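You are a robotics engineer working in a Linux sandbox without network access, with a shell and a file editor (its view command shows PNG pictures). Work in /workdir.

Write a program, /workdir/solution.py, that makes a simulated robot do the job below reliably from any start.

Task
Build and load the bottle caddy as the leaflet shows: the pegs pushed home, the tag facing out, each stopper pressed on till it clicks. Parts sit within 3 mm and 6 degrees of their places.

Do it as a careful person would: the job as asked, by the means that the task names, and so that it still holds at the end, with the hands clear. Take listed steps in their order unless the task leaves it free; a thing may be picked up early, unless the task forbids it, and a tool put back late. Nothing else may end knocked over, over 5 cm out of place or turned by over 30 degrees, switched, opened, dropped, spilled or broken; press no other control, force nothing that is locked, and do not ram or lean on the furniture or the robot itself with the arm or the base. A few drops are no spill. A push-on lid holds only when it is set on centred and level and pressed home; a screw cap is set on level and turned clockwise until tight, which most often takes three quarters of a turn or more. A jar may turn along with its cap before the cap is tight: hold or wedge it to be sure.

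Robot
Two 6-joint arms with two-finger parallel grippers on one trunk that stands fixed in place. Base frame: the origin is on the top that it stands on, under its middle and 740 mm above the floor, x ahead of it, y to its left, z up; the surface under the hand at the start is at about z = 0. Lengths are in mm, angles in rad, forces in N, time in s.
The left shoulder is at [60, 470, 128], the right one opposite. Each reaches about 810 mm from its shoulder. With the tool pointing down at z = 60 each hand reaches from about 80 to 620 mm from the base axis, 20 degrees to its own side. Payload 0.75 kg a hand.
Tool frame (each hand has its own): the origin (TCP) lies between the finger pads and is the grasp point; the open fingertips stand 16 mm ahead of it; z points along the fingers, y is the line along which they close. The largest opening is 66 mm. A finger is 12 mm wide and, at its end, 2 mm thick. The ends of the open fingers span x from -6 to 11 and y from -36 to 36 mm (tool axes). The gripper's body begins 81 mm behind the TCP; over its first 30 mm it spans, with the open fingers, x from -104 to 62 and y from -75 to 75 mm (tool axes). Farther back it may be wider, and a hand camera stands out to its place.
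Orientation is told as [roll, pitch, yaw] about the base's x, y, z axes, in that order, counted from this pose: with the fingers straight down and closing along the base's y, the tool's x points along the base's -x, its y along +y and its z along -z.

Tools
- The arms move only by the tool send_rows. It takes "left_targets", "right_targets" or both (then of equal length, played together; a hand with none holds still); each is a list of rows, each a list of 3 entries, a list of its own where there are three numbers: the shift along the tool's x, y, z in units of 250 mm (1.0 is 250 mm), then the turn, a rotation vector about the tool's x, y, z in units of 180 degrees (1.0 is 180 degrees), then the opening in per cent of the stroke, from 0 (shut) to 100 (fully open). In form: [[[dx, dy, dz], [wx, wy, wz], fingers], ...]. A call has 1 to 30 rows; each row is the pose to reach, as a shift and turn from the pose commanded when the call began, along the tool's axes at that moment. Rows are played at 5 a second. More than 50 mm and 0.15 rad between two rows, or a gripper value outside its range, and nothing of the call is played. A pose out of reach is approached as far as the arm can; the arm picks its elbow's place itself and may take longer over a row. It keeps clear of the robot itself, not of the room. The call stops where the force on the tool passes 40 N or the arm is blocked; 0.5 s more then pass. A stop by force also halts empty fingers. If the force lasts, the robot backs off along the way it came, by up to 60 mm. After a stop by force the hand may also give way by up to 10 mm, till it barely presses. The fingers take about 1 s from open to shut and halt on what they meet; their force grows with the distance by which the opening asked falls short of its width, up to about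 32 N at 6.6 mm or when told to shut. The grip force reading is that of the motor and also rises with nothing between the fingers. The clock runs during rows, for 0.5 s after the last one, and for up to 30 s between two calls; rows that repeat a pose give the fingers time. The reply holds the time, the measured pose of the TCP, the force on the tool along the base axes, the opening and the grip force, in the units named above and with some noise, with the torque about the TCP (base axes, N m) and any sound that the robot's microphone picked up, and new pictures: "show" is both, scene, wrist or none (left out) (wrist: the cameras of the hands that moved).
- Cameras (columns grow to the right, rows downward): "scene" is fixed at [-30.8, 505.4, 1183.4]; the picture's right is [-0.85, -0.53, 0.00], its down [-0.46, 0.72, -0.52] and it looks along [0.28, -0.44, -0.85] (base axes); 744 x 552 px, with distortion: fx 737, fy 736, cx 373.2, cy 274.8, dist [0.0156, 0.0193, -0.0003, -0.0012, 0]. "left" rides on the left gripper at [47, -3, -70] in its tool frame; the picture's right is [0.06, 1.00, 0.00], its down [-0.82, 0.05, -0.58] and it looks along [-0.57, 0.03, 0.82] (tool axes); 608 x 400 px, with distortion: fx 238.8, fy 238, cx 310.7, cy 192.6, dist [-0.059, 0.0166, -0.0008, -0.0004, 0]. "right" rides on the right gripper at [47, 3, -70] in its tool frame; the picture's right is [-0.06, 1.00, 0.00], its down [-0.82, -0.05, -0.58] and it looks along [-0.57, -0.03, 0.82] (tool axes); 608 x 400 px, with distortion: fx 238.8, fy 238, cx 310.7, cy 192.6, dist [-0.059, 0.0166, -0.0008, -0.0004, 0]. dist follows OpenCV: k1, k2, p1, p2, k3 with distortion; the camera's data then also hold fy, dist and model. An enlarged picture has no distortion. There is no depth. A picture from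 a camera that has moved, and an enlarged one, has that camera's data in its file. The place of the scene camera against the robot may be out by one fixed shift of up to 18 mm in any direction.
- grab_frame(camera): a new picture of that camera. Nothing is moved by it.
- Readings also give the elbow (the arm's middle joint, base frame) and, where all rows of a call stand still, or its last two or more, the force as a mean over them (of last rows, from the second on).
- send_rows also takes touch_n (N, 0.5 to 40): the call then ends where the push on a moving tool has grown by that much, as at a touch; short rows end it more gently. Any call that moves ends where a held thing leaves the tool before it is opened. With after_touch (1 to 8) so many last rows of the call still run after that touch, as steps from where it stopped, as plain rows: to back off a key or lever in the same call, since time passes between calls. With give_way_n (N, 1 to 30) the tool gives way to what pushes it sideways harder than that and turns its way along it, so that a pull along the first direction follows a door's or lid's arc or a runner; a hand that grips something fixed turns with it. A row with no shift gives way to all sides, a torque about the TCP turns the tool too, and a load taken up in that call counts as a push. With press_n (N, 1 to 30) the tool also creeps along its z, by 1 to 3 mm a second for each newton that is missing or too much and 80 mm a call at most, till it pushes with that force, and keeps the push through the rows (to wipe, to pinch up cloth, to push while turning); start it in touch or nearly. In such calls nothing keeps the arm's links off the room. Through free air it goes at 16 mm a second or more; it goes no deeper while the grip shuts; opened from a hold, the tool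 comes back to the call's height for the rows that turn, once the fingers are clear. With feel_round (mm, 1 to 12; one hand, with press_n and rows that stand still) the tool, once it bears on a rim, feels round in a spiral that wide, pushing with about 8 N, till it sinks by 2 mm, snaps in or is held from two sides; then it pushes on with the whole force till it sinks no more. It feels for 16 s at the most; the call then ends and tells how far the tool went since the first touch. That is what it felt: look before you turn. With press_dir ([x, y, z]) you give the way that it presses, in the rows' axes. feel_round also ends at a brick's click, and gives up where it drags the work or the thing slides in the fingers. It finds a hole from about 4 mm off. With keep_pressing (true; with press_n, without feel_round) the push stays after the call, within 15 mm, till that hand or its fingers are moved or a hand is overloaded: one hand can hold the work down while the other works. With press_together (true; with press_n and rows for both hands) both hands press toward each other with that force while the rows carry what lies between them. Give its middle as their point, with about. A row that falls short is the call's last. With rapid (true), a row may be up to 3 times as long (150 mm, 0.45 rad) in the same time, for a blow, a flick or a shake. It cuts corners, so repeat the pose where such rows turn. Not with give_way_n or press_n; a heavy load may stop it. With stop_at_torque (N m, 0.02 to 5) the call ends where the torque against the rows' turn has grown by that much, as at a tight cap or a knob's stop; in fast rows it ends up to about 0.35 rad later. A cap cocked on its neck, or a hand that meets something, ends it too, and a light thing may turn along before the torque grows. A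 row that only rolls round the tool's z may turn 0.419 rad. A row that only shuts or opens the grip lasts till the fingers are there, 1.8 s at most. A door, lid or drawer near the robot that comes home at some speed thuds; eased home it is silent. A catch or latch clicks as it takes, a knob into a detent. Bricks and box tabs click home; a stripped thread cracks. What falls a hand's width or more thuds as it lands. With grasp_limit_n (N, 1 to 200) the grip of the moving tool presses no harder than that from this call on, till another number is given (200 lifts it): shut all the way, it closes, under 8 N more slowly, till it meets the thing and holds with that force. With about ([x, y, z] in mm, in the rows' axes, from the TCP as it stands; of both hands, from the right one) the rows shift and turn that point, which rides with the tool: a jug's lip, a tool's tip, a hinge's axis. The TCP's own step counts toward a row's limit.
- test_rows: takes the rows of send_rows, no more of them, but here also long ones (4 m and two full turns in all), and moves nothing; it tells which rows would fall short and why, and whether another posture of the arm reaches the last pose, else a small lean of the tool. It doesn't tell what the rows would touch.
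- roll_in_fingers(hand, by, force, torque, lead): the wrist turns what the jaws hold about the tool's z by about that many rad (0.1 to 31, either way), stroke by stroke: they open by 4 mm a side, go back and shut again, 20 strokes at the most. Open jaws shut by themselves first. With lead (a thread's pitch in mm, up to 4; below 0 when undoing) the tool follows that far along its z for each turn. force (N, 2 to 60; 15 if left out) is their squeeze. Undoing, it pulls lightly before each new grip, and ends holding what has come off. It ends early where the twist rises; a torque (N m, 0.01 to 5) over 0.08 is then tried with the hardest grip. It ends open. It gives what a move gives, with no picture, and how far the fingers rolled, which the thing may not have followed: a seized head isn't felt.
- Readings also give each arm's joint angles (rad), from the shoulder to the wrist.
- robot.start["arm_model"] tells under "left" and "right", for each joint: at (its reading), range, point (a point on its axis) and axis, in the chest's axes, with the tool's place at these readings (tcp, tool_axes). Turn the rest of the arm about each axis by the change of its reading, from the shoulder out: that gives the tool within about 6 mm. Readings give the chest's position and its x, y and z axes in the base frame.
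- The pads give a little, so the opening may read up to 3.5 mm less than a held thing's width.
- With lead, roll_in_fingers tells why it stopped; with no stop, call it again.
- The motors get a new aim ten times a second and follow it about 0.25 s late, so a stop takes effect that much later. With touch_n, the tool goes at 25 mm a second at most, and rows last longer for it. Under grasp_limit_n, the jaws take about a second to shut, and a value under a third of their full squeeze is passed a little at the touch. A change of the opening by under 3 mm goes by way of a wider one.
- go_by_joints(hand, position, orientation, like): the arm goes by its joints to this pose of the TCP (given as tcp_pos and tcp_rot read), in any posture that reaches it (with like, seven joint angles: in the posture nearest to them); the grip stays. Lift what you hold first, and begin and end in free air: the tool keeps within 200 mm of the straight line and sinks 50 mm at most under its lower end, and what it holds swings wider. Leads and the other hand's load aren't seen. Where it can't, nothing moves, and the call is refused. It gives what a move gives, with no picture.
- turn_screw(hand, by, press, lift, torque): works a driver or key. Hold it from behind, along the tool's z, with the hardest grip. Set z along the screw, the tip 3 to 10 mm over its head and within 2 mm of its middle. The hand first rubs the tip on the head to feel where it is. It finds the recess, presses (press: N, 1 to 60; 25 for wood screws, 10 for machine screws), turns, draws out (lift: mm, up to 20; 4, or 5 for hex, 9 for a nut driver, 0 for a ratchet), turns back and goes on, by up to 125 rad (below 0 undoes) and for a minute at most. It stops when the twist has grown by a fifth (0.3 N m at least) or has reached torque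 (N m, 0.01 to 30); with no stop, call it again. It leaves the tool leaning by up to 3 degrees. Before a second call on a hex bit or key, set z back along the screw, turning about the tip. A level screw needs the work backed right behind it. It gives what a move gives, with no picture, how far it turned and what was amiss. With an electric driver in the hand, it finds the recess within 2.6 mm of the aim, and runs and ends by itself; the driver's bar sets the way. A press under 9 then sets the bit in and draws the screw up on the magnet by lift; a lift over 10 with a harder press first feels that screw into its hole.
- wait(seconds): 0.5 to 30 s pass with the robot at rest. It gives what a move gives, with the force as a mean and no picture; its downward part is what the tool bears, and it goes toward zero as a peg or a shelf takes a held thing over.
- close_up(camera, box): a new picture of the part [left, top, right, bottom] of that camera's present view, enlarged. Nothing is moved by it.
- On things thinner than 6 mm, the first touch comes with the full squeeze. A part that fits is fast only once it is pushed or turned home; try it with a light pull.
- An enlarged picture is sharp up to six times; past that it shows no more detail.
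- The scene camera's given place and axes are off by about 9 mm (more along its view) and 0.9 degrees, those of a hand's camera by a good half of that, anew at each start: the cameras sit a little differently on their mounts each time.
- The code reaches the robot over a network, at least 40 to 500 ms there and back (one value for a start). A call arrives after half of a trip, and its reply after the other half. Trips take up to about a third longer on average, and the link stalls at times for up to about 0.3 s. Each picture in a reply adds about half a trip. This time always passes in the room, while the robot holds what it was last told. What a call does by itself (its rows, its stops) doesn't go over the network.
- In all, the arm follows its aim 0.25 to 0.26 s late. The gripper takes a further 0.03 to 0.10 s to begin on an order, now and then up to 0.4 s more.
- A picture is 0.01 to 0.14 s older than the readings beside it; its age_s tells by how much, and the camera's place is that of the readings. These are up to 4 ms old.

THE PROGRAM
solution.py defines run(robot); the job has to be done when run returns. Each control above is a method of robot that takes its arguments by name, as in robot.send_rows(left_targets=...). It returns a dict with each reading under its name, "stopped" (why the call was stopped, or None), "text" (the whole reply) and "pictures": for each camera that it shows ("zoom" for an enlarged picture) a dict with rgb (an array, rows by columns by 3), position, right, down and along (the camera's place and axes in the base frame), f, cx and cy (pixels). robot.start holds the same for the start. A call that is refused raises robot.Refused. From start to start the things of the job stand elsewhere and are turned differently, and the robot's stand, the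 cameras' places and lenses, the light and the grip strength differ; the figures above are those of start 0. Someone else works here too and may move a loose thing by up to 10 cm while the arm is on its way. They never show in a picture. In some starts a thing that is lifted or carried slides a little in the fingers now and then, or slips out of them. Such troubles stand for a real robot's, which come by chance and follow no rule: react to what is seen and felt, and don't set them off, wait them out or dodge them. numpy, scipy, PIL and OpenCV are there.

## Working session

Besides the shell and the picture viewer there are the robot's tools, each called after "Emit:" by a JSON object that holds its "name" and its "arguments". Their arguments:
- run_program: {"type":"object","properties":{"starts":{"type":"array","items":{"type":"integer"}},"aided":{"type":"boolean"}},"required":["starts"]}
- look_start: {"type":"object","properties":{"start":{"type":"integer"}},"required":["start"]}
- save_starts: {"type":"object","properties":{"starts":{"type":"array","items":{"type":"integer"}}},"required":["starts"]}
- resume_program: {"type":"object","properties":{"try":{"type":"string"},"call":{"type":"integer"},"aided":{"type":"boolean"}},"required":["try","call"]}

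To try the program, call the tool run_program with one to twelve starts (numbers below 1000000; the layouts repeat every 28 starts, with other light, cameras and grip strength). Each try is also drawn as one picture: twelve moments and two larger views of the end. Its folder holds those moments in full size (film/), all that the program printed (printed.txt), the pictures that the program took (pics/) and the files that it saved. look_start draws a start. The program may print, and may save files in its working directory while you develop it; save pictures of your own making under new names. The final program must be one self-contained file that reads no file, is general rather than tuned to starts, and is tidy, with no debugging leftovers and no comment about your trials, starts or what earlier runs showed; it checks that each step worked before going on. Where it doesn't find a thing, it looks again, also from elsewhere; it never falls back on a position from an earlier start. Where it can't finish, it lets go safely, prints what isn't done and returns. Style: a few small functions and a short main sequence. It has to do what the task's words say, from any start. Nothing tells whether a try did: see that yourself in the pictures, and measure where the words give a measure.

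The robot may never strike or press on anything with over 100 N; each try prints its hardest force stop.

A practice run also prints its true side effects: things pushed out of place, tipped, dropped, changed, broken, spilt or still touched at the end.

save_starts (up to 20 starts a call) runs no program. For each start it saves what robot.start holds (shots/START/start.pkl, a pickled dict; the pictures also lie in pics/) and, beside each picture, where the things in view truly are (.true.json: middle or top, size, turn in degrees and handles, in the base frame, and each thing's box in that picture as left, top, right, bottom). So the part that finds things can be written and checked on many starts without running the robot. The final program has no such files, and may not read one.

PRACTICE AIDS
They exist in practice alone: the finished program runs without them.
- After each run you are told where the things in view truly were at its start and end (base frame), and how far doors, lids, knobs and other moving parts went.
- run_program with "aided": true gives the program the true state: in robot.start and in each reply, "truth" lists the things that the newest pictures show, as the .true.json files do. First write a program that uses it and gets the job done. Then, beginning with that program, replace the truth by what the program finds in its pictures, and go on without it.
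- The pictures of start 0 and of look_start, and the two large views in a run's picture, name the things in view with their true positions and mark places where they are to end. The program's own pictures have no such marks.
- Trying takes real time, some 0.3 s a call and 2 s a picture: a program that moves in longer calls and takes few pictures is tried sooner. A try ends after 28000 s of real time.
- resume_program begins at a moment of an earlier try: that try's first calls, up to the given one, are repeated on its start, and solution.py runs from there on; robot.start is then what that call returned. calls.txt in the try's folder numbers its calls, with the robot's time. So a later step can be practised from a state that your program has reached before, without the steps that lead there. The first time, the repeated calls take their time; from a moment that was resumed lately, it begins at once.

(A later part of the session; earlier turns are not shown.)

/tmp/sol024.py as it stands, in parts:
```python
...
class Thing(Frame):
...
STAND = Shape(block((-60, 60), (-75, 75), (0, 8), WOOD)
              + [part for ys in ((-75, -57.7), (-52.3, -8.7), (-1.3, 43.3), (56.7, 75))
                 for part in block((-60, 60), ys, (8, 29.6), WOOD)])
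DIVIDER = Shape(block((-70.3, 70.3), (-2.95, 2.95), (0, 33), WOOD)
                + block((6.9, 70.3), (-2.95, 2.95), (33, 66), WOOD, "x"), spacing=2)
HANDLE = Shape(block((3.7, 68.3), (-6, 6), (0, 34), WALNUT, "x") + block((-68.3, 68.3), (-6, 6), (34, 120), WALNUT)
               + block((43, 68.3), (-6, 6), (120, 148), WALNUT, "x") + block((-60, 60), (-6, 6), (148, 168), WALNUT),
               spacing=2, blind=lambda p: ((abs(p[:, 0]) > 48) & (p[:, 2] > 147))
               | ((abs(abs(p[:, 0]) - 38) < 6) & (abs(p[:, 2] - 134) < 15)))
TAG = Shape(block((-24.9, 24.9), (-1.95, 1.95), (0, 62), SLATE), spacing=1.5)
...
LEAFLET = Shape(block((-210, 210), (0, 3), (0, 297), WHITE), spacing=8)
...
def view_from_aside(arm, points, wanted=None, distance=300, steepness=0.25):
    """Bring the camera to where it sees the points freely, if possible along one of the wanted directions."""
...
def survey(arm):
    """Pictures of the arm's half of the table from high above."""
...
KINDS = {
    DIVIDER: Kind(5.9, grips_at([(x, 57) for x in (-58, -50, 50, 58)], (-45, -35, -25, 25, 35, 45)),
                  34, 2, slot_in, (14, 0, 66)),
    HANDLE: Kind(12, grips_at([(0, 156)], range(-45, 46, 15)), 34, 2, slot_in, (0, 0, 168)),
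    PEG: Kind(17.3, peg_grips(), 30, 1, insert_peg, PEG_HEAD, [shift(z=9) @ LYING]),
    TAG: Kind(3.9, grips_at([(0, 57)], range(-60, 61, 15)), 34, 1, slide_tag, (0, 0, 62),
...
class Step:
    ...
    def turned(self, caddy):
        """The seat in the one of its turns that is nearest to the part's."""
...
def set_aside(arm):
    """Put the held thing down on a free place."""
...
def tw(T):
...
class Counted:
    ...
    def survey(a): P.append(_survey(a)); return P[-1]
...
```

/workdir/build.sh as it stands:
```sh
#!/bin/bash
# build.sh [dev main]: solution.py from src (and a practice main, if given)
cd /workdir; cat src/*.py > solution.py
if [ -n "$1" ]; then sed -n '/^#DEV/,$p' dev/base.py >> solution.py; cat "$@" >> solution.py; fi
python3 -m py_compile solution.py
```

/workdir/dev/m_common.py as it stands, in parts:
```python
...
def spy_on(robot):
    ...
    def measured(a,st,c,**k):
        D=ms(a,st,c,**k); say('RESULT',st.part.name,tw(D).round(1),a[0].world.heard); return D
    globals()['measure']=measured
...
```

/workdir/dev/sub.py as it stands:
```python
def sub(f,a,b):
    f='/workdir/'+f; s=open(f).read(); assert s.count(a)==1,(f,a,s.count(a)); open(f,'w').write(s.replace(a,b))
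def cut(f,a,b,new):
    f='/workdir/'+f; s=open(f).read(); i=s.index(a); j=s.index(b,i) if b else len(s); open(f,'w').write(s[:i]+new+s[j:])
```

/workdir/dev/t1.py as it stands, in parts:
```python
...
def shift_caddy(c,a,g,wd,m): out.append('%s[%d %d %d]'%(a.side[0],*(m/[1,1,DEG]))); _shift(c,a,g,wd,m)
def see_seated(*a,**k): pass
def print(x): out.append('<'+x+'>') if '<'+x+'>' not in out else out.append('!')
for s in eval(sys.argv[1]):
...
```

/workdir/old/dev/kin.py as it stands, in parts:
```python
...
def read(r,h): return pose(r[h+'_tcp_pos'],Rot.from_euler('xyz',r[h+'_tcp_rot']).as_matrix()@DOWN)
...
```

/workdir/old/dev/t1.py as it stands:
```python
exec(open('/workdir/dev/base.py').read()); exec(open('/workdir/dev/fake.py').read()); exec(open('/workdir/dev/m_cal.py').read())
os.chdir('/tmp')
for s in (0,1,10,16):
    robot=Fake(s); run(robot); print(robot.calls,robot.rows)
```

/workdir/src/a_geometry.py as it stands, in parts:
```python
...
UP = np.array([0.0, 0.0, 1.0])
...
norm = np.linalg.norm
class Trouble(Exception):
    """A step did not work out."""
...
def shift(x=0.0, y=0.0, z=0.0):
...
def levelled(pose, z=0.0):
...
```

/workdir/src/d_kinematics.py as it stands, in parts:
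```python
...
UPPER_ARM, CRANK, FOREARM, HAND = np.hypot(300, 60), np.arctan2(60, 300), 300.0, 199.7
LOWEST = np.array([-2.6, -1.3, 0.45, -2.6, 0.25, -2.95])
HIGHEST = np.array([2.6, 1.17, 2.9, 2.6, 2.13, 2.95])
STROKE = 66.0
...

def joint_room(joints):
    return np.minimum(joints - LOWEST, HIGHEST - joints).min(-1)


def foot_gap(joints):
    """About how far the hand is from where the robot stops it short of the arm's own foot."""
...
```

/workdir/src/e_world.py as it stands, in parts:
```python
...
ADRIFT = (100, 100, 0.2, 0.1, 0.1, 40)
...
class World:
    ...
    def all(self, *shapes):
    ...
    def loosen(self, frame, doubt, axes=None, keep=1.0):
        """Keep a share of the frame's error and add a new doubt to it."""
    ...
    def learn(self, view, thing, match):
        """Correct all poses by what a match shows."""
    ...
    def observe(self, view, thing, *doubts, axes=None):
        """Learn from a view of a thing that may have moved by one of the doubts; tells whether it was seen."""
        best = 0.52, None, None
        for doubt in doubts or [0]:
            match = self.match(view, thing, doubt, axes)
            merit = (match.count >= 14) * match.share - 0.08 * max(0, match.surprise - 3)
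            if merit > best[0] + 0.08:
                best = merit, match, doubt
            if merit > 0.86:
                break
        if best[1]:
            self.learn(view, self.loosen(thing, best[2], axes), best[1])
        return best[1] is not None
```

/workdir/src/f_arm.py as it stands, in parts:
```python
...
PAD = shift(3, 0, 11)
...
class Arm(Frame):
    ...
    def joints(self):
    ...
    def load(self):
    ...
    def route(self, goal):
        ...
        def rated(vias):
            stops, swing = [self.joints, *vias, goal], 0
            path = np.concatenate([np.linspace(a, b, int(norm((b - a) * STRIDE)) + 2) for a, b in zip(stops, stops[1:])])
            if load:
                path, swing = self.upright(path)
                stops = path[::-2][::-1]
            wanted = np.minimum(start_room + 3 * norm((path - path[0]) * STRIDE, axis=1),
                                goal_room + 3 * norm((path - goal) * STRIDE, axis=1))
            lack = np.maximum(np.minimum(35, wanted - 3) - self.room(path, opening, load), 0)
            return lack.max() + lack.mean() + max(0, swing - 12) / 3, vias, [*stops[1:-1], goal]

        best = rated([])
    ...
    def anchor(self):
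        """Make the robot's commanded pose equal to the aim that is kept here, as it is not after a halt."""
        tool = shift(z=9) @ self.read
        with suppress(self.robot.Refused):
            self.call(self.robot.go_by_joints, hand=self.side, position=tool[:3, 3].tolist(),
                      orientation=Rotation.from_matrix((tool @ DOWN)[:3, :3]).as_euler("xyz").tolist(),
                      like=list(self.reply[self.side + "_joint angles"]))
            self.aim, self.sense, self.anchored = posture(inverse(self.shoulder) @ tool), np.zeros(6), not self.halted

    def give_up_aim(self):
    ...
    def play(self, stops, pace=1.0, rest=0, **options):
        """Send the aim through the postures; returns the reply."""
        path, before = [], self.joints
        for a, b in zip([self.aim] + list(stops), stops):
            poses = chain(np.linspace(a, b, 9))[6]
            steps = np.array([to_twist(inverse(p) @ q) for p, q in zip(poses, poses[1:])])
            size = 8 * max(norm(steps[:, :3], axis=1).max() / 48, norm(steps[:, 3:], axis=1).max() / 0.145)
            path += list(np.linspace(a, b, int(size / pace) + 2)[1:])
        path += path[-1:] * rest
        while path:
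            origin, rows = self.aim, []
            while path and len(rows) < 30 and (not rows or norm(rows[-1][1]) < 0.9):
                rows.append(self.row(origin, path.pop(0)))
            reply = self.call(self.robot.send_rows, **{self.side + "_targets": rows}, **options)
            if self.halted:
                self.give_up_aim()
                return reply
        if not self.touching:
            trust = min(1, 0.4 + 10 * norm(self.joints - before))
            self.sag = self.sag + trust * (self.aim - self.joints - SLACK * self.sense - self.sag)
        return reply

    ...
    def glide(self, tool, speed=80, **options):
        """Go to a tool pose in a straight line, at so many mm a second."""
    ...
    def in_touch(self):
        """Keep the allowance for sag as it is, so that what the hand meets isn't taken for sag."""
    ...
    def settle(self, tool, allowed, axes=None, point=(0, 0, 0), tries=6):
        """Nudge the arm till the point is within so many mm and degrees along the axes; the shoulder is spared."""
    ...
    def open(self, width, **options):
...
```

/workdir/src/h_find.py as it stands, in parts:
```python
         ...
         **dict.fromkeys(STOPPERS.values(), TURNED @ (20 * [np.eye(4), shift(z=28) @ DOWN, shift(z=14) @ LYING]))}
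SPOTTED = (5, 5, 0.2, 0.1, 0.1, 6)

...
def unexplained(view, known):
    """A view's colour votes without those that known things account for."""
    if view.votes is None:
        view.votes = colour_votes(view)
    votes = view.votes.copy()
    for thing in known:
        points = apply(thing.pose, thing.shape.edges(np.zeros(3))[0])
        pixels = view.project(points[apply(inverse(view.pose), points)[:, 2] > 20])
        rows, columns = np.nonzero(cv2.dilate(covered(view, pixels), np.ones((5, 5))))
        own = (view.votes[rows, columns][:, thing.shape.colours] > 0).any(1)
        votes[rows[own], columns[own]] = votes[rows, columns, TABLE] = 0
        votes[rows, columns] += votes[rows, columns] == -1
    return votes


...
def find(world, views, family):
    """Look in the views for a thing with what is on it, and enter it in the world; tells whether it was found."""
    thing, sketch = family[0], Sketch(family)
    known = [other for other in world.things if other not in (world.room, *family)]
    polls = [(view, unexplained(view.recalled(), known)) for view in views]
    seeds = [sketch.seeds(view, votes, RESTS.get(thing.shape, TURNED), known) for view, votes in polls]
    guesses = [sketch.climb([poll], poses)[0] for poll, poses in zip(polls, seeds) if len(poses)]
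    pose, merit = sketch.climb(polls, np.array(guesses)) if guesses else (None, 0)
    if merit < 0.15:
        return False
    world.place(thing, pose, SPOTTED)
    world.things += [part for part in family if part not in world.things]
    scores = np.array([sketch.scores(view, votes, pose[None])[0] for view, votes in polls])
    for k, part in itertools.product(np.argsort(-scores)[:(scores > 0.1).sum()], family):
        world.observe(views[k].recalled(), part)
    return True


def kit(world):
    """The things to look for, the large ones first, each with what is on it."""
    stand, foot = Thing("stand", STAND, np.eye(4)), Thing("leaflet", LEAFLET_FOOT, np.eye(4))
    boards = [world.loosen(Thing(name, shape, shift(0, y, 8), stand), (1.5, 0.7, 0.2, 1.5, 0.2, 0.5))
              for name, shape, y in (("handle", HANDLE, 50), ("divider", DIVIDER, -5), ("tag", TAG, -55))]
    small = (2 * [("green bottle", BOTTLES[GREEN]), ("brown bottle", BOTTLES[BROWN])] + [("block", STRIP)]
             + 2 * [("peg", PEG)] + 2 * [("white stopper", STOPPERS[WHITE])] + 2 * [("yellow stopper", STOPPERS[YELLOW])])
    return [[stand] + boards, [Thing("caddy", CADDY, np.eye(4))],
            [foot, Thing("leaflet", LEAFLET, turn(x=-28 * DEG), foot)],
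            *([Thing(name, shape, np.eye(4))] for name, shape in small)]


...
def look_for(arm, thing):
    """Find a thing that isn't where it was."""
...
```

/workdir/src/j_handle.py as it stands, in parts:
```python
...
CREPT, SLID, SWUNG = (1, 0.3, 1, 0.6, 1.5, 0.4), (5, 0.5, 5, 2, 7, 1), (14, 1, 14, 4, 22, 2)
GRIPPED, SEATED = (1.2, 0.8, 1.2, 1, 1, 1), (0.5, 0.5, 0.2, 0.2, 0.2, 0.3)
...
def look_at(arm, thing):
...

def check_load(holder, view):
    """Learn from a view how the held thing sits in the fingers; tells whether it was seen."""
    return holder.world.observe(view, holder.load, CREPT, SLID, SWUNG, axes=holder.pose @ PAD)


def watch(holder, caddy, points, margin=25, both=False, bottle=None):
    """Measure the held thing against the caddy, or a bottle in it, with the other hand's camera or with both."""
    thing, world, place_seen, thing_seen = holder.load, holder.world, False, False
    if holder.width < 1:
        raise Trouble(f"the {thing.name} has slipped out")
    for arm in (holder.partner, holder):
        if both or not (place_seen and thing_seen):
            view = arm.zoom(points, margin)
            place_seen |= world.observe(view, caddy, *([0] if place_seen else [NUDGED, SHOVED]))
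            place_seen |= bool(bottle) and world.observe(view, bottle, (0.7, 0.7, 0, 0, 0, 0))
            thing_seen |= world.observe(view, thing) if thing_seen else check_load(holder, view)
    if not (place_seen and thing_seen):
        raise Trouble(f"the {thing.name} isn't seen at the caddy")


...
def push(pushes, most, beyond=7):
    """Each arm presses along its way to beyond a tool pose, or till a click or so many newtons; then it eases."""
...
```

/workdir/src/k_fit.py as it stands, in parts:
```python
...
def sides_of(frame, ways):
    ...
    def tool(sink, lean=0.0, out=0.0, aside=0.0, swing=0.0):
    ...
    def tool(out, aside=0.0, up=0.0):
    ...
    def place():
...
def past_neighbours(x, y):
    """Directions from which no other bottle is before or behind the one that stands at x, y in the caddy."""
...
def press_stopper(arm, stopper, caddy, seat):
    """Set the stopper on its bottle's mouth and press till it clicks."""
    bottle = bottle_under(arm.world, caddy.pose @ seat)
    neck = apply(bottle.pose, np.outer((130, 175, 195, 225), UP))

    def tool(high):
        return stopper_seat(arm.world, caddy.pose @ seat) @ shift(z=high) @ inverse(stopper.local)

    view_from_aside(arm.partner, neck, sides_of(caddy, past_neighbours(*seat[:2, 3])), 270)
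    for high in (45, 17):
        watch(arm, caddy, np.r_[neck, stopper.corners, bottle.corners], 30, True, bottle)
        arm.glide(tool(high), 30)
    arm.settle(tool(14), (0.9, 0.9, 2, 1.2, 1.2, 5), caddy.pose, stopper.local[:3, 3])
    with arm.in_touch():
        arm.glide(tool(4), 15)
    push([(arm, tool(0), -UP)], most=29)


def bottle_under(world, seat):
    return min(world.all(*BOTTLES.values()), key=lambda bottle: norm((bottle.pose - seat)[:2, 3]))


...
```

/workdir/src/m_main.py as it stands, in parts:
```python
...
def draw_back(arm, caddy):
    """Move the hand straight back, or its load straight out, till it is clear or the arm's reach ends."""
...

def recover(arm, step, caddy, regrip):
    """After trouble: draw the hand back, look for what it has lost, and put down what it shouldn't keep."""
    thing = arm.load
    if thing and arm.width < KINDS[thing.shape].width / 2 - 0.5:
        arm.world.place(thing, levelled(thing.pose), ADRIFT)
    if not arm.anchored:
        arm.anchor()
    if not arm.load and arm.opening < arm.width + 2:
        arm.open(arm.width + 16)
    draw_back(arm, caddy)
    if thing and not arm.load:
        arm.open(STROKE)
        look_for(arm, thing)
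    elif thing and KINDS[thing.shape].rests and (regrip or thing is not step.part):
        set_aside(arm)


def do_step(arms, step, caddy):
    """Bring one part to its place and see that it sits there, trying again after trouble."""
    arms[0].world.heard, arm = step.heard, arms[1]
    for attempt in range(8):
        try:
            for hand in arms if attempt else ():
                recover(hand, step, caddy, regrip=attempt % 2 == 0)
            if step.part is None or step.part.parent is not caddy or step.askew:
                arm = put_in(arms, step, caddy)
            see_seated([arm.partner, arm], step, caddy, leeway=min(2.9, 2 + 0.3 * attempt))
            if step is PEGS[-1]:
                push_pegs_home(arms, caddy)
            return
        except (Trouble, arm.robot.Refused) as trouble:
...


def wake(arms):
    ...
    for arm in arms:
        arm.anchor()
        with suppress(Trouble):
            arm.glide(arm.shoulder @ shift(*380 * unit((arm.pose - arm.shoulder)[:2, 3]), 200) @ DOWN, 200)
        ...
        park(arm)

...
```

```bash
cd /workdir; grep "^found" runs/02[2-4]*/log.txt | awk '{m=$(NF-1); if (m<0.45) print}' | cut -c6-100; cat dev/d0.py dev/d4.py
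```

```text
024_start153/log.txt:found yellow stopper [ 413. -444. 14.] 0.38 15
024_start163/log.txt:found divider [575. -66. 33.] 0.26 2
024_start163/log.txt:found divider [579. -45. 33.] 0.15 4
024_start163/log.txt:found divider [571. -65. 33.] 0.24 2
024_start163/log.txt:found divider [ 565. -112. 33.] 0.15 2
024_start165/log.txt:found caddy [368. 47. 43.] 0.25 2
exec(open('/workdir/dev/base.py').read())
class Still:
    def __init__(s,start): s.start=start
def open_survey(f):
    start,pl,pr,T=pickle.load(open(f,'rb')); robot=Still(start)
    w=World(); L,R=Arm(robot,'left',w),Arm(robot,'right',w); L.partner,R.partner=R,L
    TT=true_things(T); TT=[t for i,t in enumerate(TT) if all(norm(t.middle-o.middle)>5 or t.shape is not o.shape for o in TT[:i])]
    for a in (L,R):
        r=dict(a.reply); P=a.shoulder@shift(230,0,200); r[a.side+'_tcp_pos']=P[:3,3]; r[a.side+'_tcp_rot']=[0,0,0]; a.note(r)
    return w,L,R,{L:pl,R:pr},TT
FILES=sorted(glob.glob('/workdir/runs/*/survey.pkl'))
exec(open('/workdir/dev/d0.py').read())
exec(open('/workdir/dev/m_common.py').read())
for k in sys.argv[1:]:
    f=FILES[int(k)] if k.isdigit() else k; w,L,R,pics,TT=open_survey(f); t0=time.time(); log=[]; start=L.robot.start; V=[]
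    survey=lambda a:pics[a]
    def overhead_view(arms,real=globals().setdefault('_ov',overhead_view)):
        L.robot.grab_frame=lambda camera:start; old=[a.reply for a in arms]
        if 'parked' not in start: [a.note(start) for a in arms]
        v=real(arms); [a.note(r) for a,r in zip(arms,old)]; return v
    def search(arms,views,fam,tries,real=globals().setdefault('_se',search)):
        V[:]=views; ok=real(arms,views,fam,0); log.append('%s %.1f%s'%(fam[0].name[:2],MERIT[0],'' if ok else ' MISSING')); return True
    take_stock([L,R]); E=errors(w,TT)
    print(f[-22:-11],'%.0fs'%(time.time()-t0),*log,'| mean %.1f'%np.mean([e[1] for e in E]),*['%s %.0f/%.0f'%(n[:3],d,a) for n,d,a in E if d>6 or 3<a and n!='block'],flush=True)
    ims=[overlay(v.recalled(),w.things[5:],w.things)[:300] for v in V[:14]]
    cv2.imwrite(f'v/s{k if k.isdigit() else ""}.png',np.vstack([np.hstack([ims[i],ims[i+7]]) for i in range(7)]))
    if os.environ.get('VEC'):
        print(*[(t.name[:3],*t.middle[:2].round().astype(int).tolist(),(t.middle-min([o for o in TT if o.shape is t.shape],key=lambda o:norm(o.middle-t.middle)).middle)[:2].round(1).tolist()) for t in w.all(STAND,CADDY,PEG,*BOTTLES.values())]); print(*[(a.parent.offsets/DEG,tw(inverse(a.mount)@a.camera.local),tw(inverse(a.shoulder)@a.base.local)) for a in (L,R)],sep='\n')
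```

```bash
cd /workdir; cat > /tmp/e.py <<'E'
exec(open('/workdir/dev/sub.py').read())
sub('src/d_kinematics.py','''def joint_room(joints):
    return np.minimum(joints - LOWEST, HIGHEST - joints).min(-1)
''','''def joint_room(joints):
    """How far the joints are from their ends, or the wrist from standing right over the shoulder."""
    outward = np.sin(joints[..., 1] + CRANK) + np.sin(joints[..., 1] + joints[..., 2])
    return np.minimum(np.minimum(joints - LOWEST, HIGHEST - joints).min(-1), 2 * outward - 0.4)
''')
sub('src/f_arm.py','''            return lack.max() + lack.mean() + max(0, swing - 12) / 3, vias, [*stops[1:-1], goal]
''','''            cramp = max(0, min(0, *joint_room(path[[0, -1]])) - joint_room(path).min())
            return lack.max() + lack.mean() + max(0, swing - 12) / 3 + 100 * cramp, vias, [*stops[1:-1], goal]
''')
cut('src/e_world.py','        best = 0.52, None, None',None,'''        needed, best = 0.6, None
        for doubt in doubts or [0]:
            match = self.match(view, thing, doubt, axes)
            merit = (match.count >= 14) * match.share - 0.08 * max(0, match.surprise - 3)
            if merit > needed:
                needed, best = merit + 0.18, (doubt, match)
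            if needed > 0.98:
                break
        if best:
            self.learn(view, self.loosen(thing, best[0], axes), best[1])
        return best is not None
''')
sub('src/h_find.py','''[:, thing.shape.colours] > 0).any(1)
''','''[:, thing.shape.colours] > 0).any(1) | (thing.shape is LEAFLET)
''')
sub('src/h_find.py','if merit < 0.15:','if merit < 0.25:')
sub('src/h_find.py','''    boards = [world.loosen(Thing(name, shape, shift(0, y, 8), stand), (1.5, 0.7, 0.2, 1.5, 0.2, 0.5))
              for name, shape, y in (("handle", HANDLE, 50), ("divider", DIVIDER, -5), ("tag", TAG, -55))]
''','''    boards = [world.loosen(Thing(name, shape, SLOTS[shape], stand), (1.5, 0.7, 0.2, 1.5, 0.2, 0.5))
              for name, shape in (("handle", HANDLE), ("divider", DIVIDER), ("tag", TAG))]
''')
sub('src/h_find.py','''SPOTTED = (5,''','''SLOTS = {HANDLE: shift(0, 50, 8), DIVIDER: shift(0, -5, 8), TAG: shift(0, -55, 8)}
SPOTTED = (5,''')
sub('src/j_handle.py','''def check_load(holder, view):
    """Learn from a view how the held thing sits in the fingers; tells whether it was seen."""
    return holder.world.observe(view, holder.load, CREPT, SLID, SWUNG, axes=holder.pose @ PAD)
''','''def check_load(holder, view, creep=CREPT):
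    """Learn from a view how the held thing sits in the fingers; tells whether it was seen."""
    if holder.width < 1:
        raise Trouble(f"the {holder.load.name} has slipped out")
    return holder.world.observe(view, holder.load, creep, SLID, SWUNG, axes=holder.pose @ PAD)
''')
sub('src/j_handle.py','''    if holder.width < 1:
        raise Trouble(f"the {thing.name} has slipped out")
    for arm in (holder.partner, holder):''','''    for arm in (holder.partner, holder):''')
sub('src/j_handle.py','''world.observe(view, thing) if thing_seen else check_load(holder, view)''','''check_load(holder, view, 0 if thing_seen else CREPT)''')
cut('src/k_fit.py','''    view_from_aside(arm.partner, neck,''','''def bottle_under''','''    for _ in range(2):
        view_from_aside(arm.partner, neck, sides_of(caddy, past_neighbours(*seat[:2, 3])), 270)
        for high in (45, 17):
            watch(arm, caddy, np.r_[neck, stopper.corners, bottle.corners], 30, True, bottle)
            arm.glide(tool(high), 30)
        arm.settle(tool(14), (0.9, 0.9, 2, 1.2, 1.2, 5), caddy.pose, stopper.local[:3, 3])
        with arm.in_touch():
            arm.glide(tool(4), 15)
            push([(arm, tool(0), -UP)], most=29)
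            if arm.world.heard[-1:] == ["snap"]:
                return
            arm.glide(shift(z=45) @ arm.pose, 20)
        arm.world.loosen(stopper, SLID, arm.pose @ PAD)
    raise Trouble("the stopper doesn't click")


''')
cut('src/m_main.py','def recover(','def do_step','''def find_fallen(arm, thing, step, caddy):
    """Look for a thing that has slipped out: in its seat if it was over that, in its slot or on the table."""
    stand, = arm.world.all(STAND)
    if thing is step.part and norm((thing.pose - caddy.pose @ step.seat)[:2, 3]) < 25:
        arm.world.place(thing, step.turned(caddy), SEATED, caddy)
    elif thing.shape in SLOTS:
        arm.world.place(thing, SLOTS[thing.shape], (12, 0, 0, 0, 0, 0), stand, stand.pose)
        view_from_aside(arm, thing.corners, sides_of(stand, [(x, -1, 1.5) for x in (-1, 0, 1)]))
        look_at(arm, thing)
    else:
        look_for(arm, thing)


def recover(arm, step, caddy, regrip):
    """After trouble: draw the hand back, look for what it has lost, and put down what it shouldn't keep."""
    thing = arm.load
    if thing and arm.width < KINDS[thing.shape].width / 2 - 0.5:
        arm.world.place(thing, levelled(thing.pose), ADRIFT)
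    if not arm.anchored:
        arm.anchor()
    if not arm.load and arm.opening < arm.width + 2:
        arm.open(arm.width + 16)
    draw_back(arm, caddy)
    if thing and not arm.load:
        arm.open(STROKE)
        find_fallen(arm, thing, step, caddy)
    elif thing and KINDS[thing.shape].rests and (regrip or thing is not step.part):
        set_aside(arm)


''')
E
python3 /tmp/e.py; cat dev/m_all.py | tail -5; head -8 dev/base.py; grep -n "def levelled" -A2 src/a_geometry.py
```

```text
        if globals().get('ONLY_STOCK'): raise Lost('only stock')
    def do_step(arms,st,c):
        say('==',N[0],st.name,robot.n,'cpu %.0f'%time.process_time()); arms[0].world.seat=st.seat; save(f'step{N[0]}',robot,(arms,[s.part for s in BUILDING+LOADING+CLOSING])); N[0]+=1
        _do(arms,st,c)
    resume() if robot.start['time_s']>5 else _run(robot); say('== end',robot.n,'cpu %.0f'%time.process_time())
import glob,os,pickle,json,sys
os.environ.setdefault('OPENBLAS_NUM_THREADS','1')
for _f in sorted(glob.glob('/workdir/src/*.py')):
    exec(compile(open(_f).read(),_f,'exec'),globals())
#DEV
import os,pickle,json,sys,time
np.set_printoptions(precision=2,suppress=True,linewidth=200)
sys.path.insert(0,'/workdir')
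87:def levelled(pose, z=0.0):
88-    return on_table(*pose[:2, 3], heading(pose[:3, 0]), z)
89-
```

```bash
cd /workdir; cat > /tmp/e.py <<'E'
exec(open('/workdir/dev/sub.py').read())
sub('src/e_world.py','''                needed, best = merit + 0.18, (doubt, match)
''','''                needed, best = merit + 0.18, (doubt, match)
            needed = max(needed, merit + 0.1)
''')
sub('dev/m_common.py','''tw(D).round(1),a[0].world.heard); return D''','''tw(D).round(1),a[0].world.heard,*['TRUE %s tilt %s yaw %s z %s'%(t['name'][-6:],t['tilt'],t['yaw'],t['foot_top_z']) for t in robot.last.get('truth',[]) if st.name in t['name'] and norm(st.part.middle-t['centre'])<25]); return D''')
E
python3 /tmp/e.py; python3 -c "
import pickle
s=pickle.load(open('runs/011_start0/survey.pkl','rb')) if 0 else None"; grep -n "truth" dev/m_div.py dev/m_body.py dev/m_peg.py | head -5 | cut -c1-220; (timeout 570 python3 dev/t1.py "range(0,28,2)" > /tmp/t1a.txt 2>&1 & timeout 570 python3 dev/t1.py "range(1,28,2)" > /tmp/t1b.txt 2>&1; wait); cat /tmp/t1a.txt /tmp/t1b.txt
```

```text
0 l[-16 -14 -7] l>ing l[-22 9 12] <stopper: the stopper doesn't click> ! r>sto ! ! r>sto ! ! r>sto ! ! FAILED stopper [array([141., -87.])] 24s
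Traceback (most recent call last):
  File "/workdir/dev/t1.py", line 42, in <module>
    do_step(arms,st,c); w.place(st.part,st.turned(c),0,c)
    ~~~~~~~^^^^^^^^^^^
  File "/workdir/src/m_main.py", line 221, in do_step
    push_pegs_home(arms, caddy)
    ~~~~~~~~~~~~~~^^^^^^^^^^^^^
  File "/workdir/src/m_main.py", line 141, in push_pegs_home
    if all(measure(arms, step, caddy)[2, 3] > -1.5 for step in PEGS):
       ~~~^^^^^^^^^^^^^^^^^^^^^^^^^^^^^^^^^^^^^^^^^^^^^^^^^^^^^^^^^^
  File "/workdir/src/m_main.py", line 141, in <genexpr>
    if all(measure(arms, step, caddy)[2, 3] > -1.5 for step in PEGS):
           ~~~~~~~^^^^^^^^^^^^^^^^^^^
  File "/workdir/src/m_main.py", line 82, in measure
    park(arm.partner)
    ~~~~^^^^^^^^^^^^^
  File "/workdir/src/g_look.py", line 19, in park
    arm.travel(home)
    ~~~~~~~~~~^^^^^^
  File "/workdir/src/f_arm.py", line 267, in travel
    reply = self.play([stop + DROOP for stop in self.route(goal)], pace, rest=1)
  File "/workdir/src/f_arm.py", line 251, in play
    reply = self.call(self.robot.send_rows, **{self.side + "_targets": rows}, **options)
  File "/workdir/src/f_arm.py", line 82, in call
    reply = control(**arguments)
  File "/workdir/dev/t1.py", line 5, in send_rows
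    r=Fake.send_rows(s,**k)
  File "<string>", line 15, in send_rows
AssertionError: [ 21.75   7.06 -17.38   0.05   0.1    0.1 ]
1 l[-11 14 11] l[27 -14 -8] <stopper: the stopper doesn't click> ! r>sto ! ! r>sto ! ! r>sto ! ! FAILED stopper [array([ 165., -283.])] 27s
3 l>ing <stopper: the stopper doesn't click> ! r>sto ! ! r>sto ! ! r>sto ! ! FAILED stopper [array([ 226., -172.])] 20s
5 l[-11 16 -12] l>ing <stopper: the stopper doesn't click> ! r>sto ! ! r>sto ! ! r>sto ! ! FAILED stopper [array([ 306., -433.])] 19s
7 r[-33 28 -16] f13 l>ing <stopper: the stopper doesn't click> ! r>sto ! ! r>sto ! ! r>sto ! ! FAILED stopper [array([422., -47.])] 19s
9 l[-16 14 -8] l>ing r>bot r>bot <stopper: the stopper doesn't click> ! l>sto ! ! l>sto ! ! l>sto ! ! FAILED stopper [array([334., -82.])] 22s
11 l[23 -9 2] l>ing <stopper: the stopper doesn't click> ! r>sto ! ! l>sto ! ! l>sto <stopper: the right camera can't get a view> ! FAILED stopper [array([ 545., -145.])] 13s
13 l[36 11 25] l>ing <stopper: the stopper doesn't click> ! r>sto ! ! r>sto ! ! l>sto ! ! FAILED stopper [array([ 388., -455.])] 15s
15 l[-11 19 8] f13 l>ing <stopper: the stopper doesn't click> ! l>sto ! ! l>sto ! ! l>sto ! ! FAILED stopper [array([ 428., -143.])] 19s
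17 l[11 20 -3] l>ing <stopper: the stopper doesn't click> ! r>sto ! ! r>sto ! ! r>sto ! ! FAILED stopper [array([  44., -330.])] 16s
19 r[-11 17 7] <stopper: the stopper doesn't click> ! r>sto ! ! r>sto ! ! r>sto ! ! FAILED stopper [array([ 172., -231.])] 17s
21 f8 r>sto <stopper: the stopper doesn't click> ! r>sto ! ! r>sto ! ! r>sto ! ! FAILED stopper [] 18s
23 l>ing <stopper: the stopper doesn't click> ! r>sto ! ! r>sto ! ! r>sto ! ! FAILED stopper [array([ 298., -436.])] 19s
25 l>ing l>ing <stopper: the stopper doesn't click> ! r>sto ! ! r>sto ! ! l>sto ! ! FAILED stopper [array([ 194., -251.])] 21s
27 l[3 0 16] l>ing r>bot <stopper: the stopper doesn't click> ! l>sto ! ! l>sto ! ! l>sto ! ! FAILED stopper [array([ 541., -283.])] 29s
```

```bash
cd /workdir; cat > /tmp/e.py <<'E'
exec(open('/workdir/dev/sub.py').read())
sub('src/f_arm.py','''        reply = control(**arguments)
''','''        try:
            reply = control(**arguments)
        except self.robot.Refused as refusal:
            self.give_up_aim()
            raise Trouble(f"the robot refused a move: {refusal}") from refusal
''')
sub('src/f_arm.py','with suppress(self.robot.Refused):','with suppress(Trouble):')
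sub('src/f_arm.py','''np.linspace(a, b, 9))[6]''','''np.linspace(a, b, 21))[6]''')
sub('src/f_arm.py','''size = 8 * max(''','''size = 20 * max(''')
sub('dev/t1.py','''def see_seated(*a,**k): pass''','''def see_seated(*a,**k): pass
def push(p,*a,_p=push,**k): _p(p,*a,**k); p[0][0].world.heard.append('snap')''')
E
python3 /tmp/e.py; (timeout 570 python3 dev/t1.py "range(0,56,2)" > /tmp/t1a.txt 2>&1 & timeout 570 python3 dev/t1.py "range(1,56,2)" > /tmp/t1b.txt 2>&1; wait); cat /tmp/t1a.txt /tmp/t1b.txt | sort -n | grep -E "<|FAIL|rror"; cat /tmp/t1?.txt | wc -l
```

```text
9 l[-13 18 -4] l>ing r>bot r>bot <bottle: the left arm finds no free way> 25s
49 l>ing <peg: the right camera can't get a view> l>ing r>sto ? 15s
56
```

```bash
cd /workdir
./build.sh dev/m_common.py dev/m_all.py
```

```text
(no output)
```

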